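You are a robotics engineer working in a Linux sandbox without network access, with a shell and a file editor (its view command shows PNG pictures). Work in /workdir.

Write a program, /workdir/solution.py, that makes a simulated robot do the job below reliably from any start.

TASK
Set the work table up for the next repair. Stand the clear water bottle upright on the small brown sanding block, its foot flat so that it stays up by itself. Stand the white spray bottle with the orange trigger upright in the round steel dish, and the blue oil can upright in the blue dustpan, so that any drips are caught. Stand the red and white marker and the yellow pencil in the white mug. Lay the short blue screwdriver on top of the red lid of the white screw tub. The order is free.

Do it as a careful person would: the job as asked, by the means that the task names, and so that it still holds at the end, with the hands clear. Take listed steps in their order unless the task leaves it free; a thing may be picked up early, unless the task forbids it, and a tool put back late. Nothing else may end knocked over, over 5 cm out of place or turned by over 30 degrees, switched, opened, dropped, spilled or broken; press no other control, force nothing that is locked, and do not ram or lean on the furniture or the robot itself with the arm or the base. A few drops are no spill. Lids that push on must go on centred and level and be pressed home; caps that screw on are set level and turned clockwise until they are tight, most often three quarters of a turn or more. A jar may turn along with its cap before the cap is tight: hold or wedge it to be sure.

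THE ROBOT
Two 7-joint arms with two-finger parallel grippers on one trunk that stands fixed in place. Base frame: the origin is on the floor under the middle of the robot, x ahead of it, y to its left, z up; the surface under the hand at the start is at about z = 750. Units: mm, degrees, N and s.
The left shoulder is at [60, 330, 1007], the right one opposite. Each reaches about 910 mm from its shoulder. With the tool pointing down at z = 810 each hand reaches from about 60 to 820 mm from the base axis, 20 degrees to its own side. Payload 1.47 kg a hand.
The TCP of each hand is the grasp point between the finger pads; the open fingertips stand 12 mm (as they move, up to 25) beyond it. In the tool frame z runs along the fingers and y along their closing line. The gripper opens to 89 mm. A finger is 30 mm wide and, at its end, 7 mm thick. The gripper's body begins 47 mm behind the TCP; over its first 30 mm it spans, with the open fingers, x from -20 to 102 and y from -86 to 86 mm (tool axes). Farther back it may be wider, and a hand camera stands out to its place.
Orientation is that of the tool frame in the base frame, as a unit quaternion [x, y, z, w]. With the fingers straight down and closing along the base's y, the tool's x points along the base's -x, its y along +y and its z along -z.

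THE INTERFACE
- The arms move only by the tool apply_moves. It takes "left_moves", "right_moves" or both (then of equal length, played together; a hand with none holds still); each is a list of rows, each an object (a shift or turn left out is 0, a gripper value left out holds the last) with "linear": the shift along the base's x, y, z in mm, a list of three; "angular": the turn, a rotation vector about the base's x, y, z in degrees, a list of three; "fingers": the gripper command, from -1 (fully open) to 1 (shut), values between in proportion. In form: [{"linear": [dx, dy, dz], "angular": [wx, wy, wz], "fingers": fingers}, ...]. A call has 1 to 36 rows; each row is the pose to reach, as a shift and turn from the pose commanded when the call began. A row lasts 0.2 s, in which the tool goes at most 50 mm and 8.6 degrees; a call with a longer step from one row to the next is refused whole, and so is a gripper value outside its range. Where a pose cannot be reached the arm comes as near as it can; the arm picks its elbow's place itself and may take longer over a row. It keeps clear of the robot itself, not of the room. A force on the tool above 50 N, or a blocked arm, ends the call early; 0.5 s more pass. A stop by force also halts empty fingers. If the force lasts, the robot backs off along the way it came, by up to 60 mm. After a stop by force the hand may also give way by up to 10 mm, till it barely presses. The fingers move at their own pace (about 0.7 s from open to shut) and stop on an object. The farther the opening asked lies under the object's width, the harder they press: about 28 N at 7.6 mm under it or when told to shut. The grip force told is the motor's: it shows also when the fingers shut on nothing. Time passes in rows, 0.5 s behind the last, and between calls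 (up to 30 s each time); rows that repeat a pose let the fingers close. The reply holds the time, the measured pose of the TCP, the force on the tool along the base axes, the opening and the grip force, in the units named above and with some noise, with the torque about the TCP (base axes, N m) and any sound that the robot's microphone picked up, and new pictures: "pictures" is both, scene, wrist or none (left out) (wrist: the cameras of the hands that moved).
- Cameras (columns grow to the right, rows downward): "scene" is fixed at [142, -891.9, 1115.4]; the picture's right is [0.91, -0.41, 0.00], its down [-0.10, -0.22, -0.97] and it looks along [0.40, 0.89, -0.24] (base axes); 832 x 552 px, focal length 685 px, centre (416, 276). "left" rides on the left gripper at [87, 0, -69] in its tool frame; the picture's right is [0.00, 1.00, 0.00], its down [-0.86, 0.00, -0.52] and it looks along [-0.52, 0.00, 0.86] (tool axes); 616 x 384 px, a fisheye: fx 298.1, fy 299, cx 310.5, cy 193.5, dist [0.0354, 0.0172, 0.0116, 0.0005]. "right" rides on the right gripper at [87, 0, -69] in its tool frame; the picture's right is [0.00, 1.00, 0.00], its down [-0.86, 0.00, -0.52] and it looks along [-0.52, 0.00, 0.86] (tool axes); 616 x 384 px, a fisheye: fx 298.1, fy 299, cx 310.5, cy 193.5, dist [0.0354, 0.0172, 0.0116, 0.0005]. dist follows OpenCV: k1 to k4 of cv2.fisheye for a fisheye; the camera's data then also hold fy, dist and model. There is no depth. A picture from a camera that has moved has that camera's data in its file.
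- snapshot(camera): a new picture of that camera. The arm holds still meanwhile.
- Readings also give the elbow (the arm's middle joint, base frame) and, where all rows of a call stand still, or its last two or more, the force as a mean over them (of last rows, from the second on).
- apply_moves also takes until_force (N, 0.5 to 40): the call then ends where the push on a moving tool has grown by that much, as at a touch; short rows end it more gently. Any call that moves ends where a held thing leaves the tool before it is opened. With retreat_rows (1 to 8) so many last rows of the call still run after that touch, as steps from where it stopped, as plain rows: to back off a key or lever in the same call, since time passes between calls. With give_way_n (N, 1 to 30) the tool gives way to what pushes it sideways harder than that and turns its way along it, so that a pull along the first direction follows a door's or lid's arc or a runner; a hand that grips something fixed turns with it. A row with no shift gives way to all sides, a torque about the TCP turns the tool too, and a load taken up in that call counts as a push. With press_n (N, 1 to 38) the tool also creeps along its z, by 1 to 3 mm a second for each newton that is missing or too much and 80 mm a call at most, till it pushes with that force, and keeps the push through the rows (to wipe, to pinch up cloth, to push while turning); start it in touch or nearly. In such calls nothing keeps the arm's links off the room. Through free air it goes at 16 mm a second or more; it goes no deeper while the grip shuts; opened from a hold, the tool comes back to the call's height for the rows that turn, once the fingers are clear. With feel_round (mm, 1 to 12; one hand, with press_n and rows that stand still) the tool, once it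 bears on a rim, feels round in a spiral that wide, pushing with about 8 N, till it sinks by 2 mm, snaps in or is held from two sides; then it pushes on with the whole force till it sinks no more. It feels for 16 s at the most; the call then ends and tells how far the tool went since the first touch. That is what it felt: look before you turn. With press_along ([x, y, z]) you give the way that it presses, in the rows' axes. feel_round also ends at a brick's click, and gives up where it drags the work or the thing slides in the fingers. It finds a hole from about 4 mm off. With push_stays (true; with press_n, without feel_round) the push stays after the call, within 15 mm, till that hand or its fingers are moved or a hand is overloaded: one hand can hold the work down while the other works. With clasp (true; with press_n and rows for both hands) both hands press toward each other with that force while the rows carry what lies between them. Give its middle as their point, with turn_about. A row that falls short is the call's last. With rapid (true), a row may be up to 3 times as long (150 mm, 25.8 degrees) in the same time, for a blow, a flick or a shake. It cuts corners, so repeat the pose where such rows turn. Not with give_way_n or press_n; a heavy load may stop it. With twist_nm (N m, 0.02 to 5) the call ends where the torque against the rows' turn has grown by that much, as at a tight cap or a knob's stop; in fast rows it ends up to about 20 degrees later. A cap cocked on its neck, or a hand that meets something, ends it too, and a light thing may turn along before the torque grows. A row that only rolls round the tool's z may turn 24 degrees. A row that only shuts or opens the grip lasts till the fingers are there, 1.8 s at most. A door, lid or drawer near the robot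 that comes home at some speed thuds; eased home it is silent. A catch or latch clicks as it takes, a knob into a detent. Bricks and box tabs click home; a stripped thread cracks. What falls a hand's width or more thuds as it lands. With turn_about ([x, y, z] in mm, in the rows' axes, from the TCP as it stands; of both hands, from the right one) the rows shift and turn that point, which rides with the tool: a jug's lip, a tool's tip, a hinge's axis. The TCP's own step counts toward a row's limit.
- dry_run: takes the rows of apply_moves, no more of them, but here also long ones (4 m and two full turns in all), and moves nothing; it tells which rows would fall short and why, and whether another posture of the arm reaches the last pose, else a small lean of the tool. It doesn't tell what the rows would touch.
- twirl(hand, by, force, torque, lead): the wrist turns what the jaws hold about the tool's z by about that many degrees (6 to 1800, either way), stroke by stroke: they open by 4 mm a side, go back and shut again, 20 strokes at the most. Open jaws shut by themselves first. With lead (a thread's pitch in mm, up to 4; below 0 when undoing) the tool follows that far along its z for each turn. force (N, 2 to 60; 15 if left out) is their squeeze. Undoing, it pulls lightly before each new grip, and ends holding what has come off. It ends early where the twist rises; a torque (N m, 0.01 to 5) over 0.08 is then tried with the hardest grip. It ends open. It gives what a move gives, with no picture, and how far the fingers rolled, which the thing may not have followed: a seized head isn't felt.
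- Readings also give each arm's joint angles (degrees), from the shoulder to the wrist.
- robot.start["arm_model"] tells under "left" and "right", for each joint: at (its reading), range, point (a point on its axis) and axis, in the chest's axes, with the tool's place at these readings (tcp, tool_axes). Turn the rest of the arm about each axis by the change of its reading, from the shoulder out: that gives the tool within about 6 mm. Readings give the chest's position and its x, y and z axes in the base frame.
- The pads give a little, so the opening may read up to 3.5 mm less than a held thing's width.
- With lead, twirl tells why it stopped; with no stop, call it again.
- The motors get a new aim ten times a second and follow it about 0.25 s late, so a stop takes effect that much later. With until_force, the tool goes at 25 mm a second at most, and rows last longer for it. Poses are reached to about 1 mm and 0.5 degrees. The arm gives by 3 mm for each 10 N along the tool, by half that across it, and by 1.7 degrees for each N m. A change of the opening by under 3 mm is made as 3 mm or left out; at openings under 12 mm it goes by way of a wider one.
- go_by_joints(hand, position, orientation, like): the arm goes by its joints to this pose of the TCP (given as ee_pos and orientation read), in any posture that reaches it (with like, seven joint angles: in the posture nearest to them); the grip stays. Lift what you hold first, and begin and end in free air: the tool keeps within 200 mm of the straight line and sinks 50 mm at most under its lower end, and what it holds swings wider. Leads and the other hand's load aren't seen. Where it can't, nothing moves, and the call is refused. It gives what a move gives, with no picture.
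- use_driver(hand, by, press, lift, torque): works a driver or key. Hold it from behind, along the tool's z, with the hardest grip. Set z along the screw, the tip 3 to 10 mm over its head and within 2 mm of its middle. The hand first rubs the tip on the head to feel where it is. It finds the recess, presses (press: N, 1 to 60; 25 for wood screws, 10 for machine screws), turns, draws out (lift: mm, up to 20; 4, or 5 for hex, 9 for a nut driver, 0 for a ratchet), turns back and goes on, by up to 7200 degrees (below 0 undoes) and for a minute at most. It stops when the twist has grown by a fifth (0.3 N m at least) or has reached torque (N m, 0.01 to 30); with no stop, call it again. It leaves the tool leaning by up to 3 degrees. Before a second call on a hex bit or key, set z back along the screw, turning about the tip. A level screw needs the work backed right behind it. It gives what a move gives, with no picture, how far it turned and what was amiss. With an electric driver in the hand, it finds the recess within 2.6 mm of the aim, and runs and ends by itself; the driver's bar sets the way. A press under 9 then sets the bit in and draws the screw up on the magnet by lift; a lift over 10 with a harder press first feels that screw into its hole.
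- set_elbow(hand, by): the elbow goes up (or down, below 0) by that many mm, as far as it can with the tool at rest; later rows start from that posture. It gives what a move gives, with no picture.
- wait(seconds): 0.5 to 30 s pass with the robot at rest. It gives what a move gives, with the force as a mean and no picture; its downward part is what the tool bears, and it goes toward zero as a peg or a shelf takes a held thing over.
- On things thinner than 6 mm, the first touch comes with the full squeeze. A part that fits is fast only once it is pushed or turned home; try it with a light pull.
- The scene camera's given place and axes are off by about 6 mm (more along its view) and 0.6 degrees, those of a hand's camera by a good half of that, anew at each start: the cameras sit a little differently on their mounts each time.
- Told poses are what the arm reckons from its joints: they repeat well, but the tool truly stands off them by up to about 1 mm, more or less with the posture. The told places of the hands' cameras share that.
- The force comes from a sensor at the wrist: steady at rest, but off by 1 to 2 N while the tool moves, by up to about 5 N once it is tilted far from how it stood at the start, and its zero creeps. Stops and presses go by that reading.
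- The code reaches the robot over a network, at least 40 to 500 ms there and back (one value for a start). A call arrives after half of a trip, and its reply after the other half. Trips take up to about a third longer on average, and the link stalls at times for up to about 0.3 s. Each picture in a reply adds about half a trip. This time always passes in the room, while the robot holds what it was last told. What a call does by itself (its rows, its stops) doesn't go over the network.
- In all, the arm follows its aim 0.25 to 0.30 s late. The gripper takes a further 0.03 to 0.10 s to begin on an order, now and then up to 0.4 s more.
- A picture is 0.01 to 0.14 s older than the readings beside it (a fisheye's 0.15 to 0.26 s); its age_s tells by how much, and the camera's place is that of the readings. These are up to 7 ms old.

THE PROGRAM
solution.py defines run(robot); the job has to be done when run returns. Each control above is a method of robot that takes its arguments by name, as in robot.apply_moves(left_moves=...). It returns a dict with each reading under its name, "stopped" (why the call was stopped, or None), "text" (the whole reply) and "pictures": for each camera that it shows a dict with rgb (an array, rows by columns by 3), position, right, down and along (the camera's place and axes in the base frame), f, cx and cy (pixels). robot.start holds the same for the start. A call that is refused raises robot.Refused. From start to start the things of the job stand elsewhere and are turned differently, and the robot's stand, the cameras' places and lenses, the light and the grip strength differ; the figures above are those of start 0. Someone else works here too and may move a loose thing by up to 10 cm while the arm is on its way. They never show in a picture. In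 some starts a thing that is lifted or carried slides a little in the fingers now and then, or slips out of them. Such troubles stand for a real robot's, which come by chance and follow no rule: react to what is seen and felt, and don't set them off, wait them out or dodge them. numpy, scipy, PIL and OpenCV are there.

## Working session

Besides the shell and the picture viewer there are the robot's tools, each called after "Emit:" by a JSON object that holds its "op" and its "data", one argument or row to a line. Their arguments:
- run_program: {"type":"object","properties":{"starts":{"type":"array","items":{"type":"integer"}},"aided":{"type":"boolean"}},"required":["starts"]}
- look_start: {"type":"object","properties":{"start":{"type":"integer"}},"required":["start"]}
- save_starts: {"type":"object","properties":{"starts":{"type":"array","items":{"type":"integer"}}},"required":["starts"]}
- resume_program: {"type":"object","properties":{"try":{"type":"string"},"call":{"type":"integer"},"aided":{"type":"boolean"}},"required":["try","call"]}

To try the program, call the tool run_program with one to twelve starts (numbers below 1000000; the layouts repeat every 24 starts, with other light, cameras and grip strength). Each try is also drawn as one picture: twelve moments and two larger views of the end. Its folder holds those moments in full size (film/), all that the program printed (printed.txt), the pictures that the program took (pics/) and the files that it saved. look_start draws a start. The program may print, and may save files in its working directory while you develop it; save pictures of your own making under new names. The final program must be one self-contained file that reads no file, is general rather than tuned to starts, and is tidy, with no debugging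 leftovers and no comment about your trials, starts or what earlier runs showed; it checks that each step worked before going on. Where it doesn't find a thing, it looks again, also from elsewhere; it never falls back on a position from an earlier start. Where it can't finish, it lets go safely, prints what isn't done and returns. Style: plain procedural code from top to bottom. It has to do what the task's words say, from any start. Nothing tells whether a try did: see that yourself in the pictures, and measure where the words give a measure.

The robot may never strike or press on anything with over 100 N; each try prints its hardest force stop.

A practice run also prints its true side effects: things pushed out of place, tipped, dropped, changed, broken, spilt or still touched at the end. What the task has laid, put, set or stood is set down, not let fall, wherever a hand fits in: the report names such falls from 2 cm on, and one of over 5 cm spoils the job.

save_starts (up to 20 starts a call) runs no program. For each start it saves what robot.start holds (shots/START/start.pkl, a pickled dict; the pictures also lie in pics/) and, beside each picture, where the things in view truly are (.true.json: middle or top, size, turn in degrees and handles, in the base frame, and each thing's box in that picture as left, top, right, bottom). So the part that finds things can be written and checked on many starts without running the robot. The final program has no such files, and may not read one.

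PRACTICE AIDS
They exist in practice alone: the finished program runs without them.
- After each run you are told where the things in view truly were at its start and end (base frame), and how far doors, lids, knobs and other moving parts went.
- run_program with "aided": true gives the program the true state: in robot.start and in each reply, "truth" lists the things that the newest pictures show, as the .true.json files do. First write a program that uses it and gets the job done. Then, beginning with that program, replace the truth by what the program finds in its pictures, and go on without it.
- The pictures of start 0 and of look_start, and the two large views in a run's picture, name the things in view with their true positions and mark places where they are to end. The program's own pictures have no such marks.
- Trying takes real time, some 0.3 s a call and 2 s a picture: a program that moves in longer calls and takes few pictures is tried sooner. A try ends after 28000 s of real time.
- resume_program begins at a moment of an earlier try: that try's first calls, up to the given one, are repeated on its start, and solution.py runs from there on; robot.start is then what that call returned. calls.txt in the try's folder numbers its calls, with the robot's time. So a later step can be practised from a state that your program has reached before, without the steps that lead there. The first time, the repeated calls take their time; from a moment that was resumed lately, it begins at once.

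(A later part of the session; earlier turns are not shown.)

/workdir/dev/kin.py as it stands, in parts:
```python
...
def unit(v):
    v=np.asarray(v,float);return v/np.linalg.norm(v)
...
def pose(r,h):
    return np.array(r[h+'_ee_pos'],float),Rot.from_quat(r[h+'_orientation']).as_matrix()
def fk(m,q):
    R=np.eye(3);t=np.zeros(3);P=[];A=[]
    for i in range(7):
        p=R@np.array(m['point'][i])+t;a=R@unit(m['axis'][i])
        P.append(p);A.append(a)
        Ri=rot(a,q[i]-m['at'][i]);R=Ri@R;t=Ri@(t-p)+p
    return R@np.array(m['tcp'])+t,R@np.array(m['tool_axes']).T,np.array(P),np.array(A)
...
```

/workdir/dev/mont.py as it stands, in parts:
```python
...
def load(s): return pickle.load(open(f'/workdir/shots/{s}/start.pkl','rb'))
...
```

```bash
cd /workdir; ls runs runs/003_start2 runs/003_start2/film | head -60; head -40 runs/003_start2/printed.txt | cut -c1-600; cat > dev/sheet.py <<'E'
import sys,cv2,numpy as np,glob,os
def sheet(imgs,out,cols=3,labels=None,w=None):
    ims=[]
    for i,im in enumerate(imgs):
        im=np.ascontiguousarray(im)
        if w: im=cv2.resize(im,(w,int(w*384/616)),interpolation=cv2.INTER_AREA)
        elif im.shape!=imgs[0].shape: im=cv2.resize(im,imgs[0].shape[1::-1])
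        im=im.copy()
        cv2.putText(im,str(labels[i] if labels else i),(4,18),0,.6,(255,255,0),2);ims.append(im)
    while len(ims)%cols: ims.append(np.zeros_like(ims[0]))
    cv2.imwrite(out,np.vstack([np.hstack(ims[i:i+cols]) for i in range(0,len(ims),cols)])[...,::-1])
E
python3 - <<'E'
import sys;sys.path.insert(0,'/workdir/dev')
from sheet import *;import pickle
L=pickle.load(open('/workdir/runs/003_start2/log.pkl','rb'))
idx=[0,1,2,4,5,7,8,9,11,14,15,18]
sheet([list(L[i]['pictures'].values())[0]['rgb'] for i in idx],'/workdir/dev/o.png',3,idx)
E
```

```text
runs:
003_start2

runs/003_start2:
calls.txt
film
film.png
log.pkl
pics
printed.txt
solution.py

runs/003_start2/film:
00_0s.png
01_5s.png
02_11s.png
03_16s.png
04_22s.png
05_27s.png
06_33s.png
07_40s.png
08_46s.png
09_52s.png
10_53s.png
11_54s.png
/workdir/runs/003_start2
{'stopped': None, 'text': 'left hand would fall short: row 1 (row 1: joint 1 at its end (1 is at the shoulder); short by 287.0 mm and 0.0 degrees; no clear posture reaches the last pose from here)', 'left hand would fall short': 'row 1 (row 1: joint 1 at its end (1 is at the shoulder); short by 287.0 mm and 0.0 degrees; no clear posture reaches the last pose from here)', 'truth': [{'name': 'marker pen', 'centre': [430.0, -11.0, 759.0], 'size': [135.0, 20.0, 18.0], 'yaw': -7.0, 'tilt': 0, 'foot_top_z': [750.0, 768.0]}, {'name': 'mug', 'centre': [668.0, 50.0, 797.0], 'size': [116.0, 78.0, 95.0],
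0 left [480, 196, 1000] err [0.3 0.  0. ] 0.2 None [78.5, -39.0, -49.6, 141.6, -59.1, 51.8, -117.6] 2.0 2.7
1 left [470, 196, 900] err [-0.3  0.5  0.2] 0.4 None [72.9, -25.9, -55.3, 154.6, -104.6, 29.9, -74.6] 3.9 3.4
2 left [500, 196, 870] err [-0.3 -0.6  0.1] 0.3 None [83.7, -9.1, -68.3, 146.7, -116.9, 19.4, -56.8] 5.2 2.1
clock: 5.2
left_ee_pos: [499.7, 195.4, 870.1]
left_orientation: [0.0, 0.923, 0.001, 0.385]
left_ft_force: [-0.4, 0.1, 0.2]
left_mean force: [0.03, -0.22, -0.2]
left_wrist_torque: [-0.05, 0.0, -0.02]
left_opening: 88.9
left_grasp_force: 0.1
left_joint angles: [83.7, -9.1, -68.3, 146.7, -116.9, 19.4, -56.8]
left_elbow: [104.8, 363.0, 1299.1]
right_ee_pos: [367.3, -136.5, 1142.8]
right_orientation: [0.0, 1.0, 0.0, 0.0]
right_ft_force: [0.0, 0.0, -0.2]
right_mean force: [0.04, -0.04, -0.17]
right_wrist_torque: [0.0, 0.01, 0.0]
right_opening: 88.9
right_grasp_force: 0.1
right_joint angles: [58.0, -21.9, -19.4, 108.2, -7.2, 92.5, -140.4]
right_elbow: [41.2, -393.1, 1297.0]
left joints allow a turn about the tool's z of: [120.0, -280.0]
chest position: [0.0, -0.1, 1006.9]
chest axes: [[1.0, 0.0, 0.0], [0.0, 1.0, 0.0], [0.0, 0.0, 1.0]]
3 left [500, 196, 1050] err [-0.2 -0.1  0.1] 0.2 None [102.5, -20.9, -73.9, 106.9, -20.6, 79.8, -146.6] 7.7 2.7
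4 left [620, 196, 1000] err [1.  0.5 0.3] 0.4 None [146.6, -35.8, -113.9, 83.6, -32.8, 81.9, -146.4] 9.5 2.7
5 left [660, 196, 1060] err [-5.3  0.3 -7.6] 1.4 None [175.4, -52.4, -124.4, 33.5, -38.8, 113.0, -155.3] 11.1 2.1
6 left [450, 300, 1100] err [ 0.1  0.1 -0.8] 0.3 None [83.8, -39.0, -54.7, 110.0, -30.9, 94.6, -146.4] 13.6 2.8
7 left [330, 450, 1080] err [-0.6 -0.5  0. ] 0.4 None [45.8, -62.1, -34.3, 133.7, -40.3, 98.1, -110.4] 16.2 3.0
8 left [415, 520, 1100] err [0.6 0.8 0.5] 0.4 None [64.9, -48.9, -57.7, 106.3, -40.7, 102.1, -136.3] 18.0 3.5
9 left [415, 520, 1060] err [-0.3 -0.4  0.3] 0.3 None [62.8, -51.9, -59.3, 113.6, -42.9, 96.9, -134.9] 19.4 2.7
10 left [430, 330, 1120] err [-0.4 -0.4 -0.6] 0.2 None [73.5, -38.8, -48.4, 110.3, -28.4, 96.9, -116.3] 21.6 3.8
11 left [430, 330, 1000] err [-0.1  0.6 -0.1] 0.2 None [59.2, -28.2, -33.3, 138.0, -50.4, 79.7, -64.1] 24.2 3.1
12 left [430, 330, 1100] err [ 1.1 -0.3  0.6] 0.3 None [79.8, -44.6, -51.2, 112.7, -33.6, 97.7, -146.7] 27.4 4.7
13 left [430, 150, 1000] err [-0.6  0.  -0.7] 0.3 None [96.6, -28.3, -60.1, 123.4, -25.6, 73.5, -132.4] 29.6 2.7
14 left [467, 150, 850] err [-0.5 -0.4  0.6] 0.3 None [128.9, -21.5, -103.0, 130.6, -28.4, 48.0, -135.2] 31.6 3.2
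15 left [430, 30, 860] err [0.  0.8 0. ] 0.2 None [152.7, -25.1, -109.8, 123.1, -30.2, 51.8, -119.2] 33.4 3.0
```

View /workdir/dev/o.png

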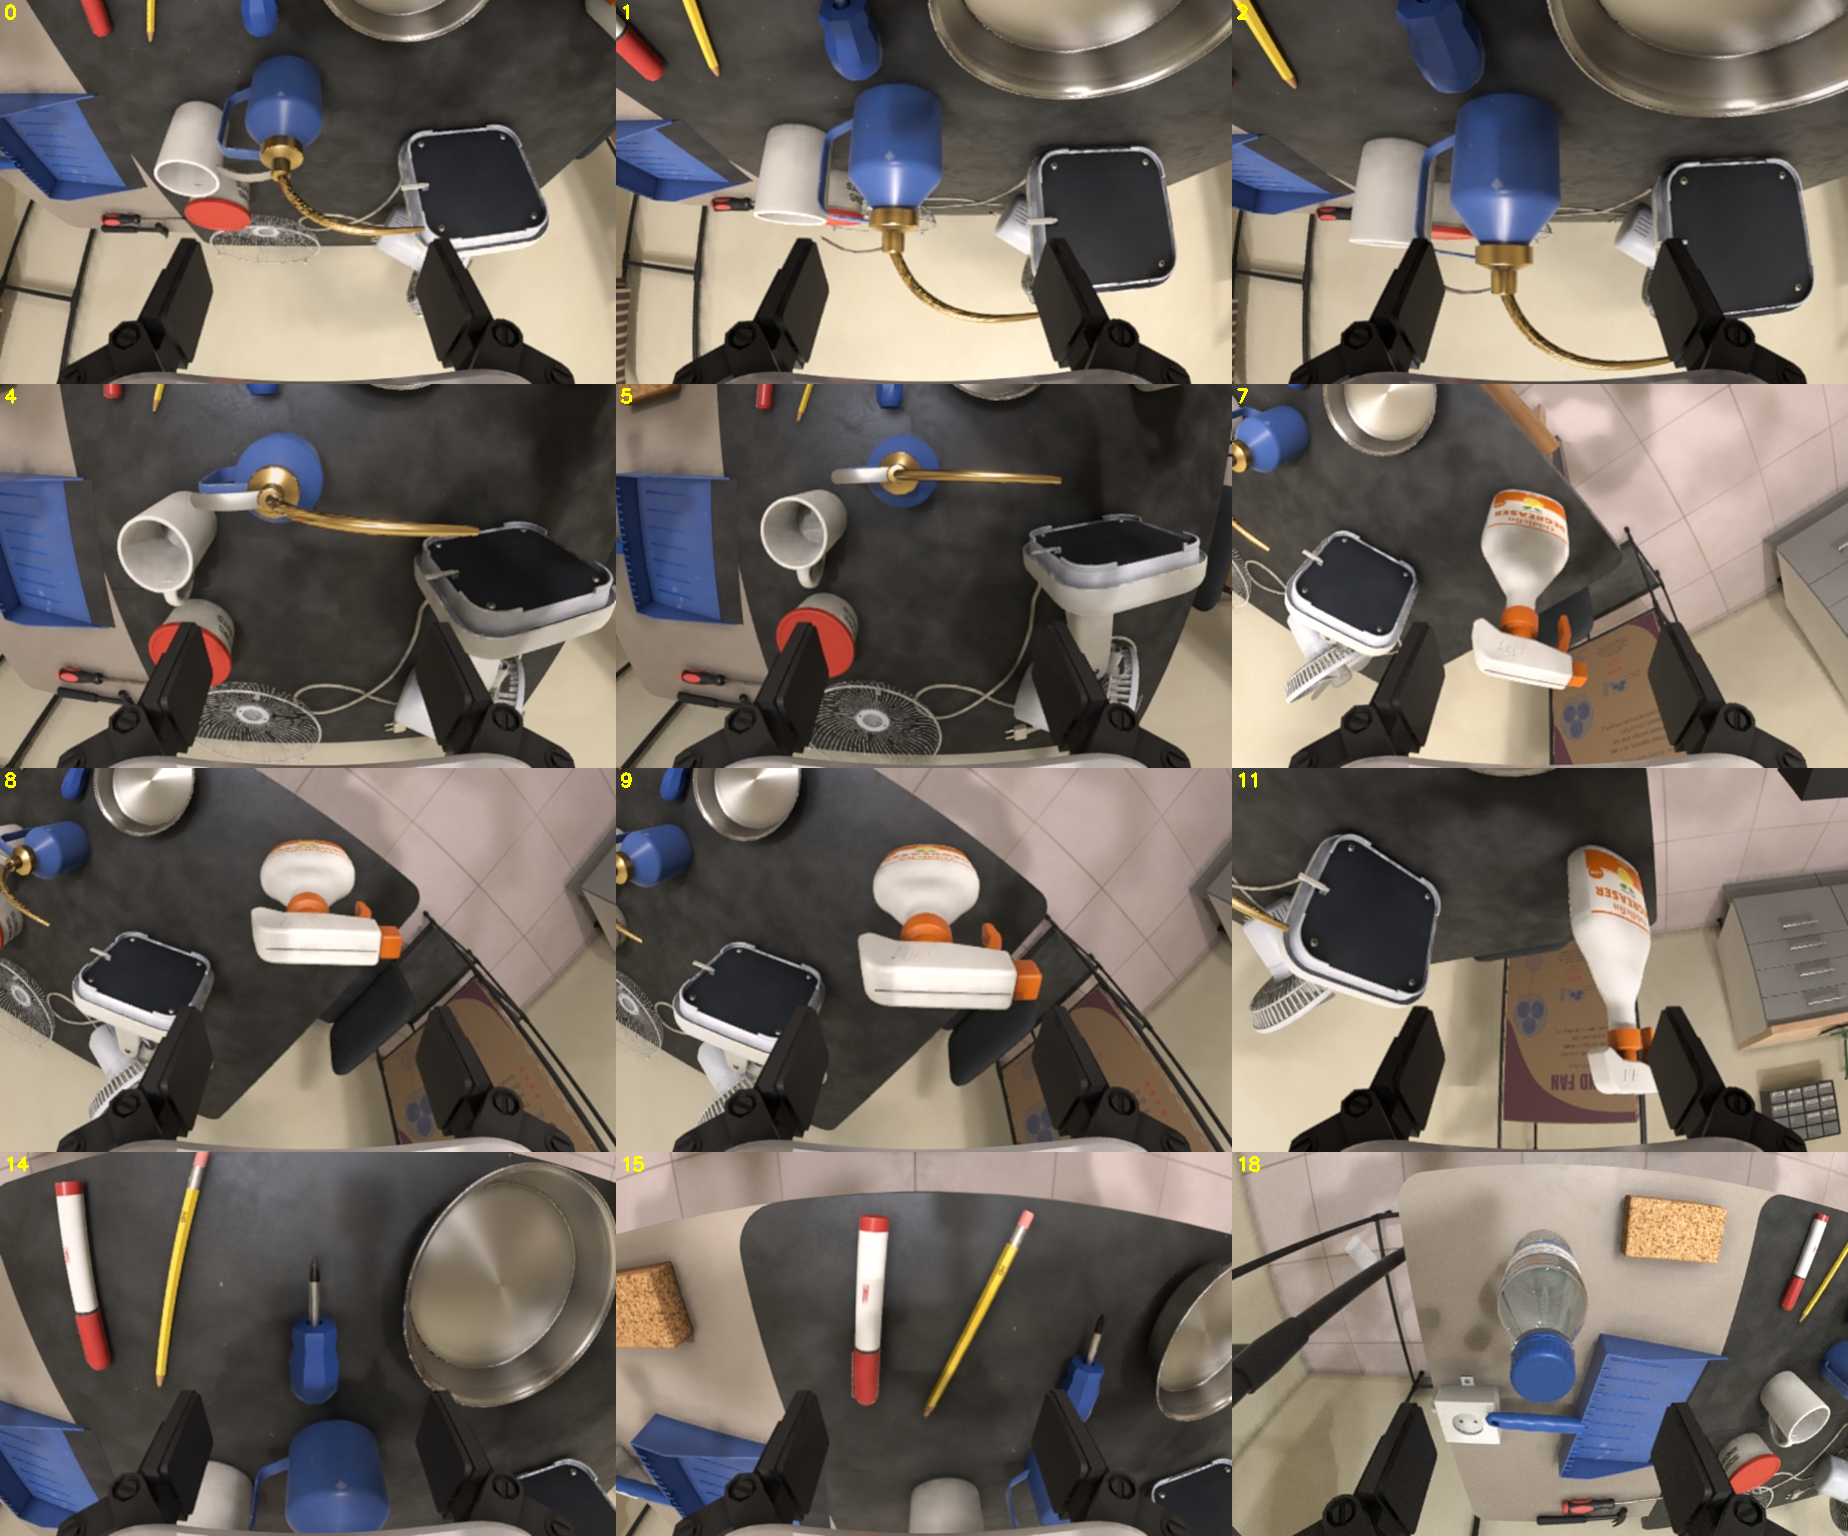

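```bash
cd /workdir; cat > dev/cam.py <<'E'
import numpy as np,cv2
def project(pic,P):
    d=np.asarray(P,float)-pic['position']
    x,y,z=d@pic['right'],d@pic['down'],d@pic['along']
    if 'dist' not in pic:
        return np.stack([pic['cx']+pic['f']*x/z,pic['cy']+pic['f']*y/z],-1)
    r=np.hypot(x,y)+1e-9;th=np.arctan2(r,z);k=pic['dist'];t2=th*th
    s=th*(1+t2*(k[0]+t2*(k[1]+t2*(k[2]+t2*k[3]))))/r
    return np.stack([pic['cx']+pic['f']*x*s,pic['cy']+pic['fy']*y*s],-1)
def rect(pic,o,u,v,ur,vr,s=3,grid=10):
    "picture resampled on plane o+a*u+b*v ; a rightwards, b upwards"
    a=np.arange(ur[0],ur[1],1/s);b=np.arange(vr[1],vr[0],-1/s)
    P=np.array(o,float)+a[None,:,None]*np.array(u,float)+b[:,None,None]*np.array(v,float)
    uv=project(pic,P).astype(np.float32)
    im=cv2.remap(pic['rgb'],uv[...,0],uv[...,1],cv2.INTER_CUBIC)
    if grid:
        ov=im.copy()
        for g in range(int(np.ceil(ur[0]/grid))*grid,ur[1],grid):
            x=int((g-ur[0])*s);cv2.line(ov,(x,0),(x,9999),(0,255,0) if g%(5*grid) else (255,0,255),1)
        for g in range(int(np.ceil(vr[0]/grid))*grid,vr[1],grid):
            y=int((vr[1]-g)*s);cv2.line(ov,(0,y),(9999,y),(0,255,0) if g%(5*grid) else (255,0,255),1)
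        im=cv2.addWeighted(im,.7,ov,.3,0)
        for g in range(int(np.ceil(ur[0]/grid/5))*grid*5,ur[1],grid*5):cv2.putText(im,str(g),(int((g-ur[0])*s),12),0,.45,(255,255,0),1)
        for g in range(int(np.ceil(vr[0]/grid/5))*grid*5,vr[1],grid*5):cv2.putText(im,str(g),(0,int((vr[1]-g)*s)),0,.45,(255,255,0),1)
    return im
def hcat(ims):
    H=max(i.shape[0] for i in ims)
    return np.hstack([np.pad(i,((0,H-i.shape[0]),(0,4),(0,0))) for i in ims])
def vcat(ims):
    W=max(i.shape[1] for i in ims)
    return np.vstack([np.pad(i,((0,4),(0,W-i.shape[1]),(0,0))) for i in ims])
def save(im,n='/workdir/dev/o.png'): cv2.imwrite(n,np.ascontiguousarray(im[...,::-1]))
E
python3 - <<'E'
import sys;sys.path.insert(0,'/workdir/dev')
from cam import *;import pickle
L=pickle.load(open('/workdir/runs/003_start2/log.pkl','rb'))
P=lambda i:list(L[i]['pictures'].values())[0]
d=lambda a:np.array([np.cos(np.radians(a)),np.sin(np.radians(a)),0])
u=d(-89);c=np.array([591,196,750.])+30*u
a=rect(P(2),c,u,[0,0,1],(-130,80),(-10,200),2.6)
b=rect(P(1),c,u,[0,0,1],(-130,80),(-10,200),2.6)
u=d(-55);c=np.array([415,520,750.])
e=rect(P(7),c,u,[0,0,1],(-80,80),(-20,290),2.6)
f=rect(P(9),c+[0,0,268],u,d(35),(-80,80),(-50,50),2.6)
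g=rect(P(14),[467,150,765],d(0),d(90),(-60,60),(-30,30),4)
h=rect(P(15),[430,-11,759],d(-7),d(83),(-80,80),(-20,20),3.5)
i=rect(P(15),[439,59,754],d(-21),d(69),(-100,100),(-15,15),3.5)
save(vcat([hcat([a,b,e]),hcat([f,g,vcat([h,i])])]))
print([ (t['name'],t['centre'],t.get('size'),t.get('foot_top_z')) for t in L[5]['truth']])
E
```

```text
[('marker pen', [430.0, -11.0, 759.0], [135.0, 20.0, 18.0], [750.0, 768.0]), ('mug', [668.0, 50.0, 797.0], [116.0, 78.0, 95.0], [750.0, 845.0]), ('pencil', [439.0, 59.0, 754.0], [172.0, 8.0, 8.0], [750.0, 758.0]), ('oil can', [591.0, 196.0, 843.0], [186.0, 78.0, 186.0], [750.0, 936.0]), ('dustpan', [674.0, -267.0, 782.0], [343.0, 245.0, 64.0], [750.0, 814.0]), ('stubby screwdriver', [467.0, 150.0, 765.0], [94.0, 30.0, 30.0], [750.0, 780.0]), ('lid', [810.0, 40.0, 816.0], [114.0, 114.0, 10.0], [811.0, 821.0]), ('water bottle', [450.0, -360.0, 856.0], [64.0, 64.0, 213.0], [750.0, 963.0]), ('sanding block', [410.0, -220.0, 765.0], [110.0, 62.0, 30.0], [750.0, 780.0]), ('degreaser spray', [415.0, 520.0, 885.0], [111.0, 58.0, 270.0], [750.0, 1020.0]), ('steel parts dish', [433.0, 269.0, 771.0], [150.0, 146.0, 42.0], [750.0, 792.0]), ('base plate', [656.0, 403.0, 839.0], [152.0, 154.0, 2.0], [763.0, 915.0]), ('lid', [450.0, -360.0, 960.0], [32.0, 32.0, 13.0], [953.0, 966.0]), ('desk fan', [747.0, 419.0, 841.0], [178.0, 191.0, 199.0], [749.0, 932.0]), ('screw', [643.0, 461.0, 900.0], [8.0, 8.0, 9.0], [896.0, 904.0]), ('screw tub', [810.0, 40.0, 784.0], [106.0, 106.0, 67.0], [750.0, 817.0])]
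```

View /workdir/dev/o.png

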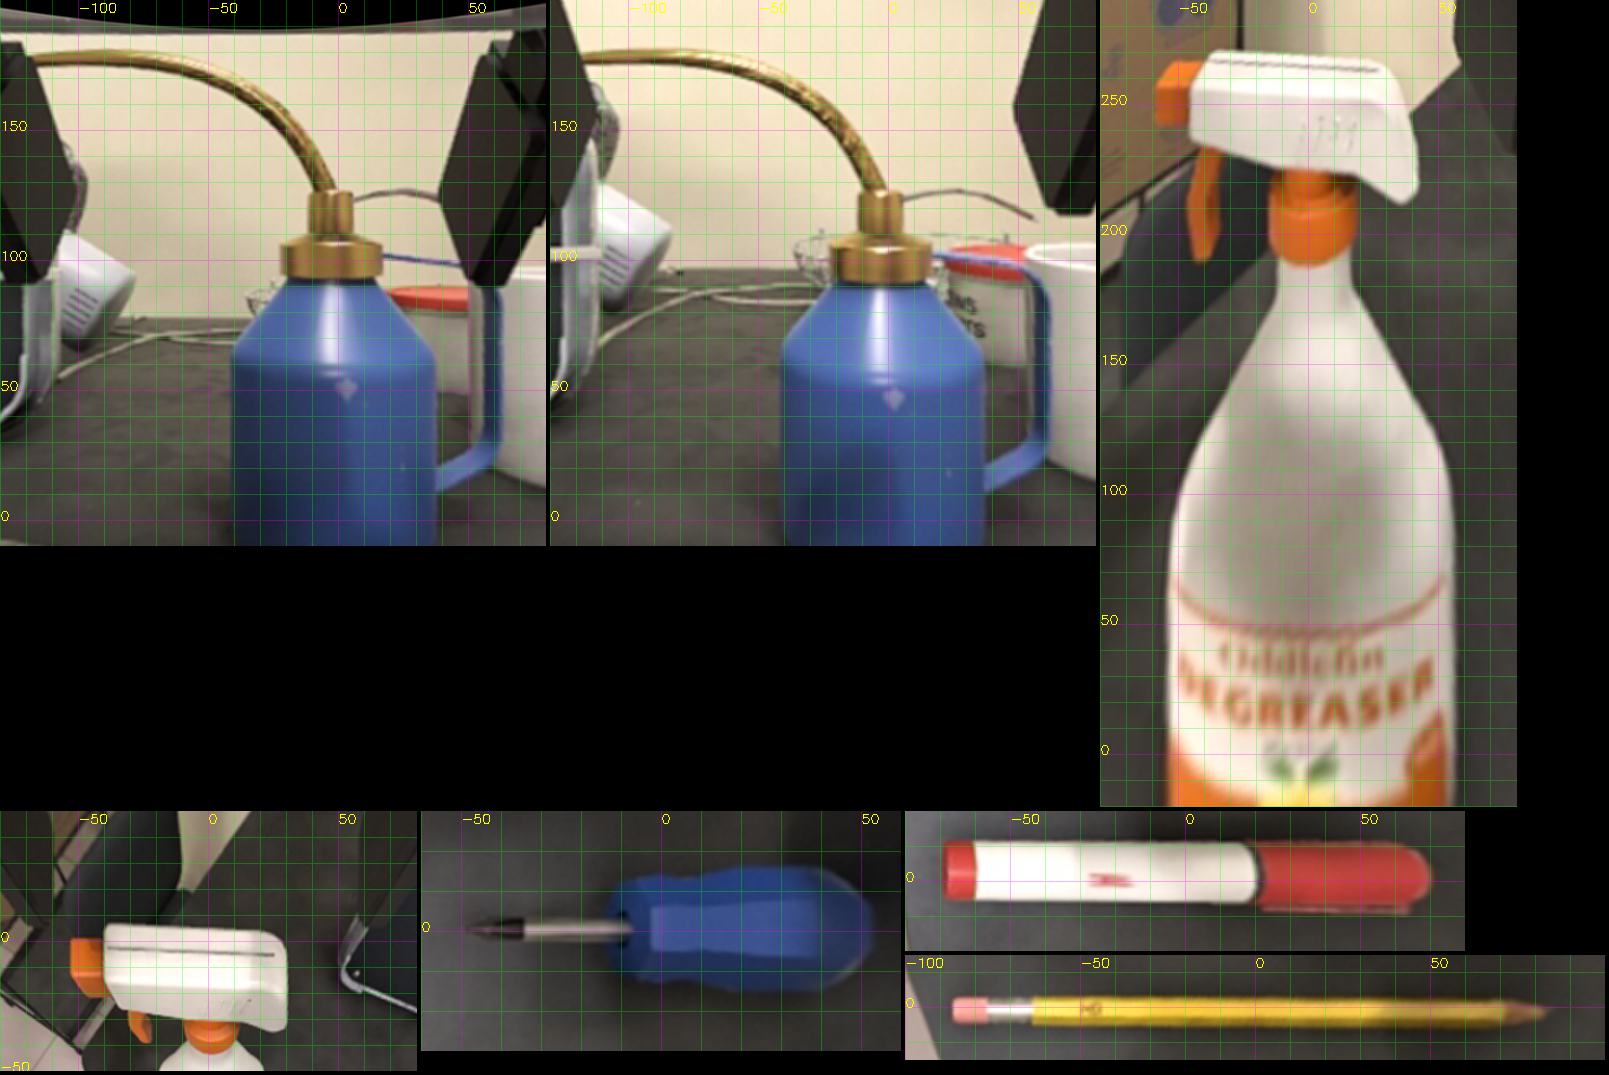

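```bash
cd /workdir; python3 - <<'E'
import sys;sys.path.insert(0,'/workdir/dev')
from cam import *;from kin import *;import pickle;from mont import load
np.set_printoptions(precision=2,suppress=True,linewidth=200)
L=pickle.load(open('/workdir/runs/003_start2/log.pkl','rb'))
st=load(2)
prev={h:np.array(st[h+'_joint angles']) for h in('left','right')}
def jac(m,q):
    p,R,P,A=fk(m,q)
    return np.vstack([np.cross(A,p-P).T/1000,A.T])
def swivel(m,q):
    p,R,P,A=fk(m,q);s=P[1];e=P[3];w=P[4];n=unit(w-s);up=unit(np.array([0,0,1])-n*n[2]);v=e-s-n*((e-s)@n)
    return np.degrees(np.arctan2(v@np.cross(up,n),v@up))
for i,r in enumerate(L):
    h='left' if i<17 else 'right';m=st['arm_model'][h]
    q=np.array(r[h+'_joint angles'])
    # min-norm prediction
    q0=prev[h].copy();p0,R0,_,_=fk(m,q0);p1,R1,_,_=fk(m,q);rv=Rot.from_matrix(R1@R0.T).as_rotvec()
    qq=q0.copy()
    for k in range(1,41):
        pt=p0+(p1-p0)*k/40;Rt=Rot.from_rotvec(rv*k/40).as_matrix()@R0
        for it in range(2):
            p,R,_,_=fk(m,qq);e=np.r_[(pt-p)/1000,Rot.from_matrix(Rt@R.T).as_rotvec()]
            qq+=np.degrees(np.linalg.pinv(jac(m,qq))@e)
    print(i,q,'sw %.1f'%swivel(m,q),'minnorm sw %.1f'%swivel(m,qq),qq[:3],r[h+'_elbow'])
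    prev[h]=q
for s in range(10):
    st=load(s);print([round(swivel(st['arm_model'][h],st[h+'_joint angles']),1) for h in('left','right')],end=' ')
ims=[L[24]['pictures']['scene']['rgb'],L[25]['pictures']['scene']['rgb']]
save(vcat([hcat([ims[0],cv2.imread('runs/003_start2/film/03_16s.png')[...,::-1]]),hcat([L[24]['pictures']['right']['rgb'],L[25]['pictures']['right']['rgb']])]))
E
```

```text
0 [  78.5  -39.   -49.6  141.6  -59.1   51.8 -117.6] sw 35.6 minnorm sw 35.8 [ 78.74 -39.17 -49.75] [68.1, 492.9, 1256.0]
1 [  72.9  -25.9  -55.3  154.6 -104.6   29.9  -74.6] sw 22.2 minnorm sw 22.9 [ 73.79 -26.51 -56.07] [71.0, 440.0, 1283.9]
2 [  83.7   -9.1  -68.3  146.7 -116.9   19.4  -56.8] sw 8.7 minnorm sw 9.1 [ 84.52  -9.5  -69.08] [104.8, 363.0, 1299.1]
3 [ 102.5  -20.9  -73.9  106.9  -20.6   79.8 -146.6] sw 25.4 minnorm sw 29.3 [104.94 -24.   -74.41] [129.0, 407.9, 1286.0]
4 [ 146.6  -35.8 -113.9   83.6  -32.8   81.9 -146.4] sw 36.3 minnorm sw 36.6 [ 146.45  -36.01 -113.57] [243.9, 394.1, 1232.0]
5 [ 175.4  -52.4 -124.4   33.5  -38.8  113.  -155.3] sw 47.5 minnorm sw 46.7 [ 175.55  -52.17 -125.33] [313.0, 307.0, 1161.9]
6 [  83.8  -39.   -54.7  110.   -30.9   94.6 -146.4] sw 47.6 minnorm sw 38.5 [ 75.95 -33.   -52.13] [85.1, 495.0, 1253.8]
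7 [  45.8  -62.1  -34.3  133.7  -40.3   98.1 -110.4] sw 65.7 minnorm sw 65.2 [ 45.38 -61.86 -34.2 ] [-84.9, 521.9, 1182.0]
8 [  64.9  -48.9  -57.7  106.3  -40.7  102.1 -136.3] sw 63.3 minnorm sw 63.6 [ 65.08 -49.11 -57.67] [14.0, 531.9, 1221.1]
9 [  62.8  -51.9  -59.3  113.6  -42.9   96.9 -134.9] sw 63.6 minnorm sw 64.0 [ 63.05 -52.21 -59.27] [2.1, 541.1, 1208.9]
10 [  73.5  -38.8  -48.4  110.3  -28.4   96.9 -116.3] sw 46.5 minnorm sw 46.0 [ 73.09 -38.52 -48.27] [53.0, 490.9, 1257.0]
11 [ 59.2 -28.2 -33.3 138.  -50.4  79.7 -64.1] sw 19.1 minnorm sw 19.4 [ 59.63 -28.33 -33.63] [34.0, 431.0, 1285.9]
12 [  79.8  -44.6  -51.2  112.7  -33.6   97.7 -146.7] sw 54.3 minnorm sw 54.5 [ 79.95 -44.72 -51.23] [67.9, 517.1, 1239.1]
13 [  96.6  -28.3  -60.1  123.4  -25.6   73.5 -132.4] sw 30.1 minnorm sw 30.6 [ 97.08 -28.68 -60.38] [118.9, 440.0, 1277.1]
14 [ 128.9  -21.5 -103.   130.6  -28.4   48.  -135.2] sw 21.5 minnorm sw 20.8 [ 129.29  -20.83 -103.49] [174.1, 390.1, 1275.1]
15 [ 152.7  -25.1 -109.8  123.1  -30.2   51.8 -119.2] sw 24.3 minnorm sw 24.1 [ 152.81  -24.96 -109.94] [207.0, 350.9, 1264.9]
16 [  98.1  -29.6  -60.9  123.3  -27.1   73.9 -131.1] sw 31.8 minnorm sw 33.6 [ 99.66 -30.98 -61.74] [123.2, 444.9, 1274.1]
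17 [  48.9  -24.1  -41.8  111.6  -15.8   86.9 -169.5] sw -23.5 minnorm sw -24.4 [ 50.32 -24.62 -42.73] [31.0, -416.0, 1289.8]
18 [  49.2  -25.   -45.7  126.1  -18.5   72.8 -168.1] sw -22.6 minnorm sw -21.8 [ 48.   -24.51 -44.8 ] [29.0, -423.0, 1288.0]
19 [  49.7  -24.3  -42.4  111.5  -16.2   87.  -169.2] sw -23.9 minnorm sw -24.2 [ 50.09 -24.44 -42.66] [31.9, -418.0, 1290.0]
20 [ 162.4  -44.2 -124.4   53.4  -35.3   96.4 -155.9] sw -40.5 minnorm sw 30.6 [ 31.65  40.48 -43.9 ] [288.0, -357.0, 1196.1]
21 [ 119.5  -14.6  -94.4  123.3  -34.6   41.6 -133.9] sw -15.7 minnorm sw -8.5 [122.6   -7.98 -99.25] [144.0, -371.8, 1289.9]
22 [ 123.9 -115.9  -57.5  133.8  -87.2   91.  -175.6] sw -126.5 minnorm sw -64.5 [100.38 -61.25 -74.13] [251.1, -533.9, 904.9]
23 [ 123.7 -116.1  -57.5  134.1  -87.2   90.6 -175.4] sw -126.7 minnorm sw -126.8 [ 123.78 -116.21  -57.43] [249.9, -535.0, 902.9]
24 [ 123.  -115.7  -58.1  134.5  -86.9   89.4 -175.3] sw -125.9 minnorm sw -126.9 [ 123.56 -116.5   -57.56] [247.8, -536.9, 905.0]
25 [ 122.7 -116.2  -58.2  135.   -87.    88.9 -175.2] sw -126.3 minnorm sw -126.4 [ 122.75 -116.28  -58.15] [245.8, -537.2, 902.0]
[np.float64(8.4), np.float64(-39.6)] [np.float64(49.6), np.float64(-10.8)] [np.float64(48.2), np.float64(-11.9)] [np.float64(46.4), np.float64(-4.4)] [np.float64(38.2), np.float64(2.9)] [np.float64(19.9), np.float64(-24.2)] [np.float64(17.5), np.float64(-14.8)] [np.float64(31.0), np.float64(-14.5)] [np.float64(28.4), np.float64(-12.2)] [np.float64(5.8), np.float64(-10.9)] 
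```

View /workdir/dev/o.png

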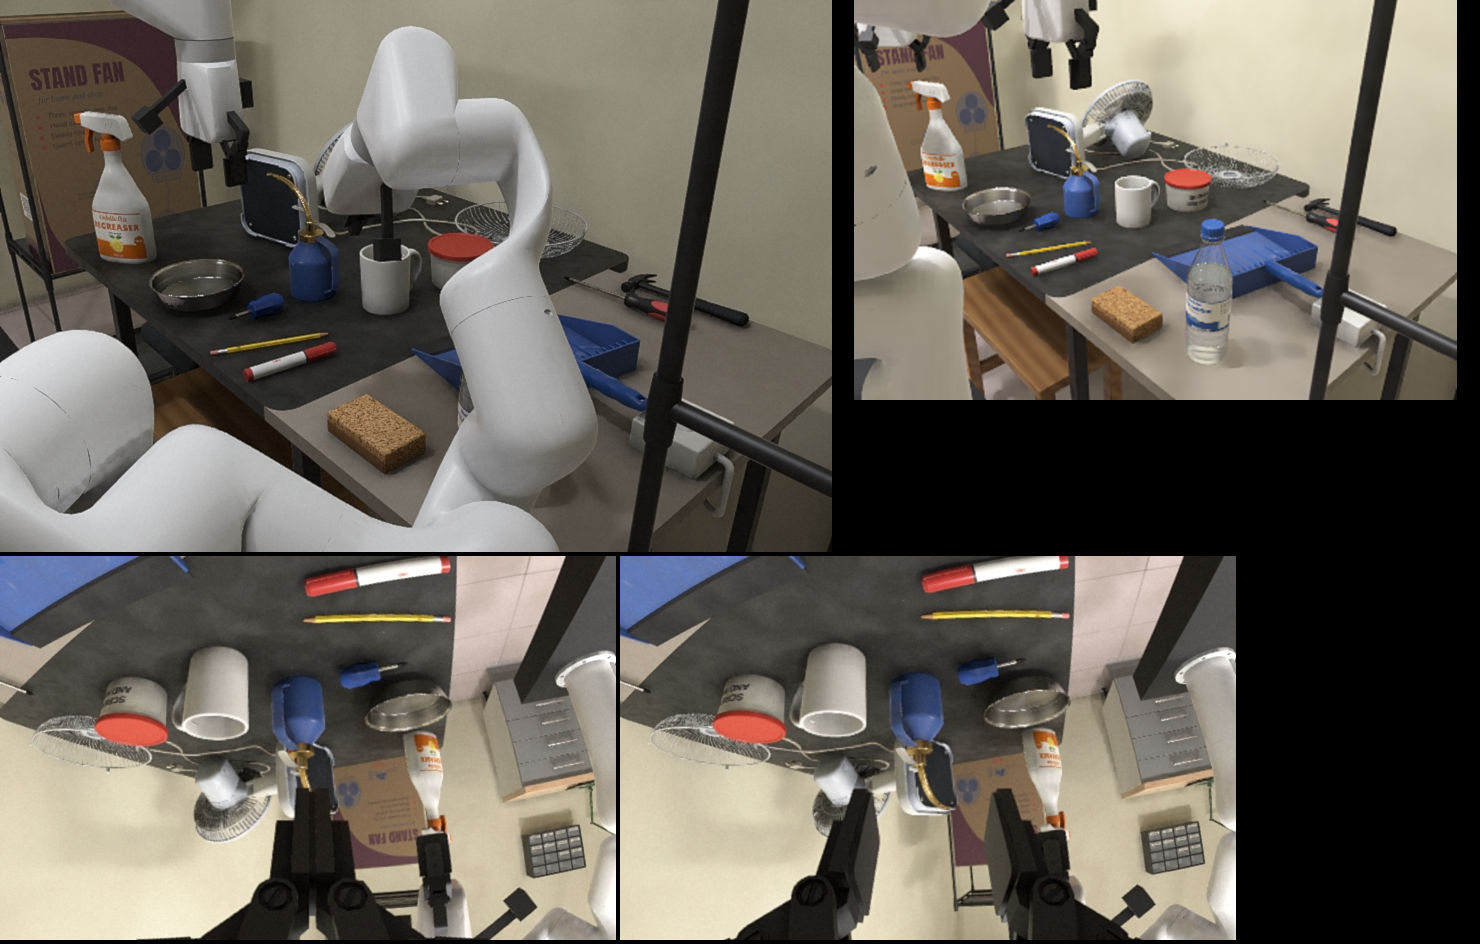

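```bash
cd /workdir; cat dev/kin.py > solution.py; cat >> solution.py <<'E'
import pickle,time,os
def run(robot):
    np.set_printoptions(precision=1,suppress=True,linewidth=200)
    st=robot.start;m=st['arm_model']['left']
    q0=np.array(st['left_joint angles']);q1=np.array([20,20,0,100,-60,60,90.])
    p,R,_,_=fk(m,q1);p=p+st['chest position']
    r=robot.go_by_joints(hand='left',position=p.tolist(),orientation=Rot.from_matrix(R).as_quat().tolist(),like=q1.tolist())
    print(p,r['text'])
    pickle.dump((st,q0,q1),open('log.pkl','wb'))
E
python3 - <<'E'
import pickle
L=pickle.load(open('/workdir/runs/003_start2/log.pkl','rb'))
print([L[i]['right_opening'] for i in(23,24,25)],[L[i]['right_grasp_force'] for i in(23,24,25)]);print(L[22]['text'][:300]);print(L[22].keys())
E
head -5 runs/003_start2/calls.txt | cut -c1-200; ls runs/003_start2/pics | head -4
```

```text
[88.9, 0.0, 44.6] [0.0, 19.8, 0.1]
clock: 49.1
left_ee_pos: [430.3, 150.2, 999.6]
left_orientation: [-0.002, 1.0, 0.002, 0.003]
left_ft_force: [0.0, -0.2, 0.2]
left_wrist_torque: [0.03, 0.01, 0.0]
left_opening: 88.9
left_grasp_force: 0.0
left_joint angles: [98.1, -29.5, -60.9, 123.2, -27.0, 73.9, -131.1]
left_elbow: [123.2, 444.9, 12
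dict_keys(['stopped', 'text', 'clock', 'left_ee_pos', 'left_orientation', 'left_ft_force', 'left_wrist_torque', 'left_opening', 'left_grasp_force', 'left_joint angles', 'left_elbow', 'right_ee_pos', 'right_orientation', 'right_ft_force', 'right_wrist_torque', 'right_opening', 'right_grasp_force', 'right_joint angles', 'right_elbow', 'right hand out of reach, approached as far as the arm can', "right joints allow a turn about the tool's z of", 'chest position', 'chest axes', 'truth', 'pictures'])
1 0.1 s dry_run
2 2.0 s apply_moves
3 3.9 s apply_moves
4 5.2 s apply_moves
5 7.7 s apply_moves
000_left.json
000_left.png
000_right.json
000_right.png
```

Emit:
{"op": "run_program", "data": {
  "starts": [7],
  "aided": true
}}

```text
start 7: the program ran to its end; ended at 6 s after 1 calls; force stops 0; side effects: none; picture: runs/004_start7/film.png
truly, at the start (base frame, mm): marker pen middle [476.0, -135.0, 759.0], turned 65.0 degrees; mug middle [618.0, 50.0, 797.0], turned 0.0 degrees; pencil middle [376.0, 65.0, 754.0], turned -158.0 degrees; oil can middle [644.0, 195.0, 843.0], turned 159.0 degrees; dustpan middle [660.0, -162.0, 782.0], turned -90.0 degrees; stubby screwdriver middle [417.0, 150.0, 765.0], turned 0.0 degrees; lid middle [760.0, 40.0, 816.0], turned -90.0 degrees; water bottle middle [400.0, -360.0, 856.0], turned -90.0 degrees; sanding block middle [360.0, -220.0, 765.0], turned -90.0 degrees; degreaser spray middle [502.0, 453.0, 885.0], turned 13.0 degrees; steel parts dish middle [405.0, 258.0, 771.0], turned 176.0 degrees; degreaser spray trigger middle [466.0, 445.0, 975.0], turned to -0.0 degrees (shut 0.0, open 20.0); lid middle [400.0, -360.0, 960.0], turned -90.0 degrees; base plate middle [606.0, 403.0, 839.0], turned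 5.0 degrees; desk fan middle [697.0, 419.0, 841.0], turned 5.0 degrees
truly, at the end (base frame, mm): marker pen middle [476.0, -135.0, 759.0], turned 65.0 degrees; mug middle [618.0, 50.0, 797.0], turned 0.0 degrees; pencil middle [376.0, 65.0, 754.0], turned -158.0 degrees; oil can middle [644.0, 195.0, 843.0], turned 159.0 degrees; dustpan middle [660.0, -162.0, 782.0], turned -90.0 degrees; stubby screwdriver middle [417.0, 150.0, 765.0], turned 0.0 degrees; lid middle [760.0, 40.0, 816.0], turned -90.0 degrees; water bottle middle [400.0, -360.0, 856.0], turned -90.0 degrees; sanding block middle [360.0, -220.0, 765.0], turned -90.0 degrees; degreaser spray middle [502.0, 453.0, 885.0], turned 13.0 degrees; steel parts dish middle [405.0, 258.0, 771.0], turned 176.0 degrees; desk fan middle [697.0, 419.0, 841.0], turned 5.0 degrees; base plate middle [606.0, 403.0, 839.0], turned 5.0 degrees; tilt joint middle [779.0, 435.0, 843.0], turned to 13.6 degrees (shut 0.0, open 45.0); degreaser spray trigger middle [466.0, 445.0, 975.0], turned to -0.0 degrees (shut 0.0, open 20.0); lid middle [400.0, -360.0, 960.0], turned -90.0 degrees
truly, parts that move: degreaser spray trigger turns from 0 (shut) to 20 (open) degrees: -0 at the start, -0 to -0 on the way, -0 at the end; tilt joint turns from 0 (shut) to 45 (open) degrees: 13.6 at the start, 13.6 to 13.6 on the way, 13.6 at the end
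[680.4 266.2 989.4] clock: 5.6
left_ee_pos: [680.7, 266.1, 989.2]
left_orientation: [0.853, 0.292, 0.356, -0.247]
left_ft_force: [0.2, 0.4, -0.6]
left_wrist_torque: [-0.01, -0.05, -0.01]
left_opening: 88.8
left_grasp_force: 0.1
left_joint angles: [20.4, 19.9, -0.6, 100.3, -60.0, 59.5, 90.1]
left_elbow: [200.1, 278.9, 1264.9]
right_ee_pos: [364.1, -145.1, 1157.2]
right_orientation: [0.001, 1.0, 0.0, 0.0]
right_ft_force: [0.0, 0.1, -0.2]
right_wrist_torque: [-0.02, 0.0, 0.0]
right_opening: 88.8
right_grasp_force: 0.2
right_joint angles: [61.1, -23.0, -21.7, 106.1, -8.4, 95.4, -139.8]
right_elbow: [43.2, -401.0, 1296.0]
chest position: [0.1, -0.0, 1006.9]
chest axes: [[1.0, 0.0, -0.0001], [0.0, 1.0, 0.0], [0.0001, 0.0, 1.0]]
head pan, tilt: [1.8, 50.9]
```

```bash
cd /workdir; python3 - <<'E'
import sys;sys.path.insert(0,'/workdir/dev')
from cam import *;from kin import *;import pickle,glob;from sheet import sheet
st,q0,q1=pickle.load(open('runs/004_start7/log.pkl','rb'))
m=st['arm_model']['left'];pic=st['pictures']['scene']
ims=[]
for f in sorted(glob.glob('runs/004_start7/film/*.png'))[1:10]:
    im=cv2.imread(f)[...,::-1].copy();k=im.shape[1]/832
    for s in np.linspace(0,1,21):
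        p,R,P,A=fk(m,q0+(q1-q0)*s);u=project(pic,p+20*R[:,2]+st['chest position'])*k
        cv2.circle(im,(int(u[0]),int(u[1])),2,(255,0,0),-1)
    ims.append(cv2.resize(im[int(60*k):int(330*k),int(100*k):int(500*k)],(500,337)))
sheet(ims,'dev/o.png',3)
E
```

```text
(no output)
```

View /workdir/dev/o.png

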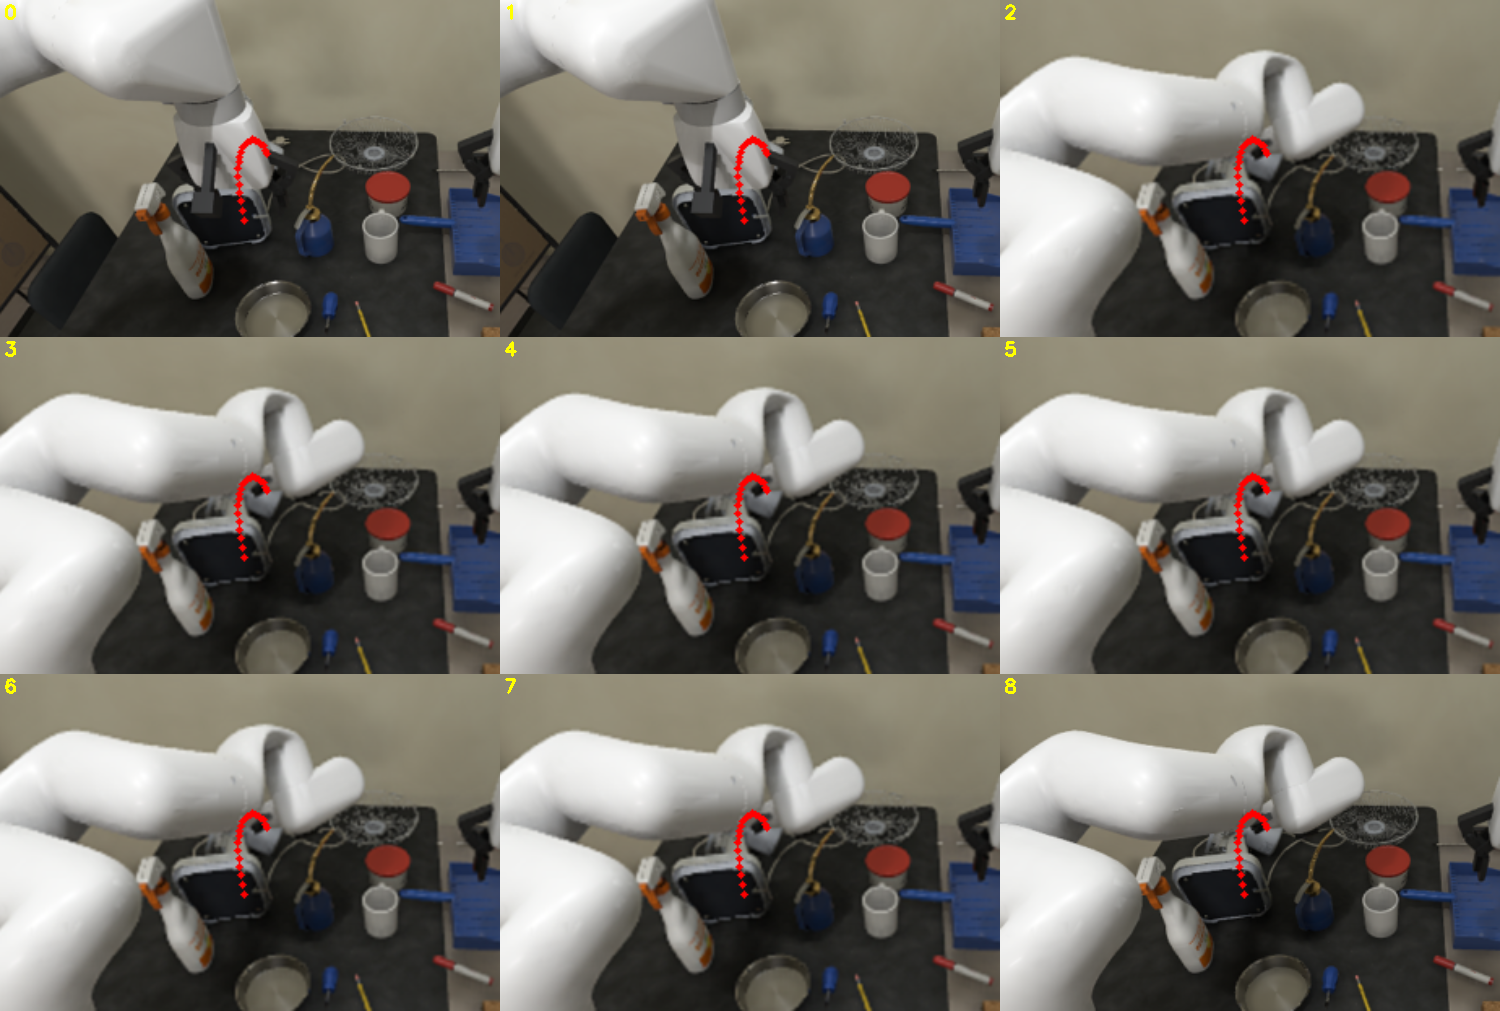

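```bash
cd /workdir; python3 - <<'E'
import sys;sys.path.insert(0,'/workdir/dev')
from cam import *;from kin import *;import pickle;from mont import load
L=pickle.load(open('/workdir/runs/003_start2/log.pkl','rb'))
P=lambda i,c=None:L[i]['pictures'][c] if c else list(L[i]['pictures'].values())[0]
d=lambda a:np.array([np.cos(np.radians(a)),np.sin(np.radians(a)),0])
def side(pic,c,ur,vr,s):
    c=np.array(c,float);v=c-pic['position'];v[2]=0;u=np.cross(unit(v),[0,0,1]);return rect(pic,c,u,[0,0,1],ur,vr,s)
a=side(load(0)['pictures']['scene'],[400,-410,750],(-50,50),(-10,230),2.6)
b=rect(P(20),[674,-267,755],d(79),d(169),(-190,190),(-140,140),2.2)
c=rect(P(14),[433,269,792],d(0),d(90),(-90,90),(-90,90),2.2)
s0=load(0)['pictures']['scene']
e=side(s0,[367,225,750],(-90,90),(-20,70),2.2)
# gripper seen from the scene camera (start 0, right hand; and start 2 tour)
st=load(0);p,R=pose(st,'right')
f=rect(s0,p,R[:,0],-R[:,2],(-80,130),(-40,200),2)
st=load(13);p,R=pose(st,'right');g=rect(st['pictures']['scene'],p,R[:,0],-R[:,2],(-150,150),(-40,360),1.3)
p,R=pose(L[24],'left');h=rect(P(24,'scene'),p,R[:,0],-R[:,2],(-80,130),(-40,200),2)
st=load(37);p,R=pose(st,'right');i=rect(st['pictures']['scene'],p,R[:,0],-R[:,2],(-150,350),(-40,400),1.1)
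save(vcat([hcat([a,b,vcat([c,e])]),hcat([f,h,i])]))
E
```

```text
(no output)
```

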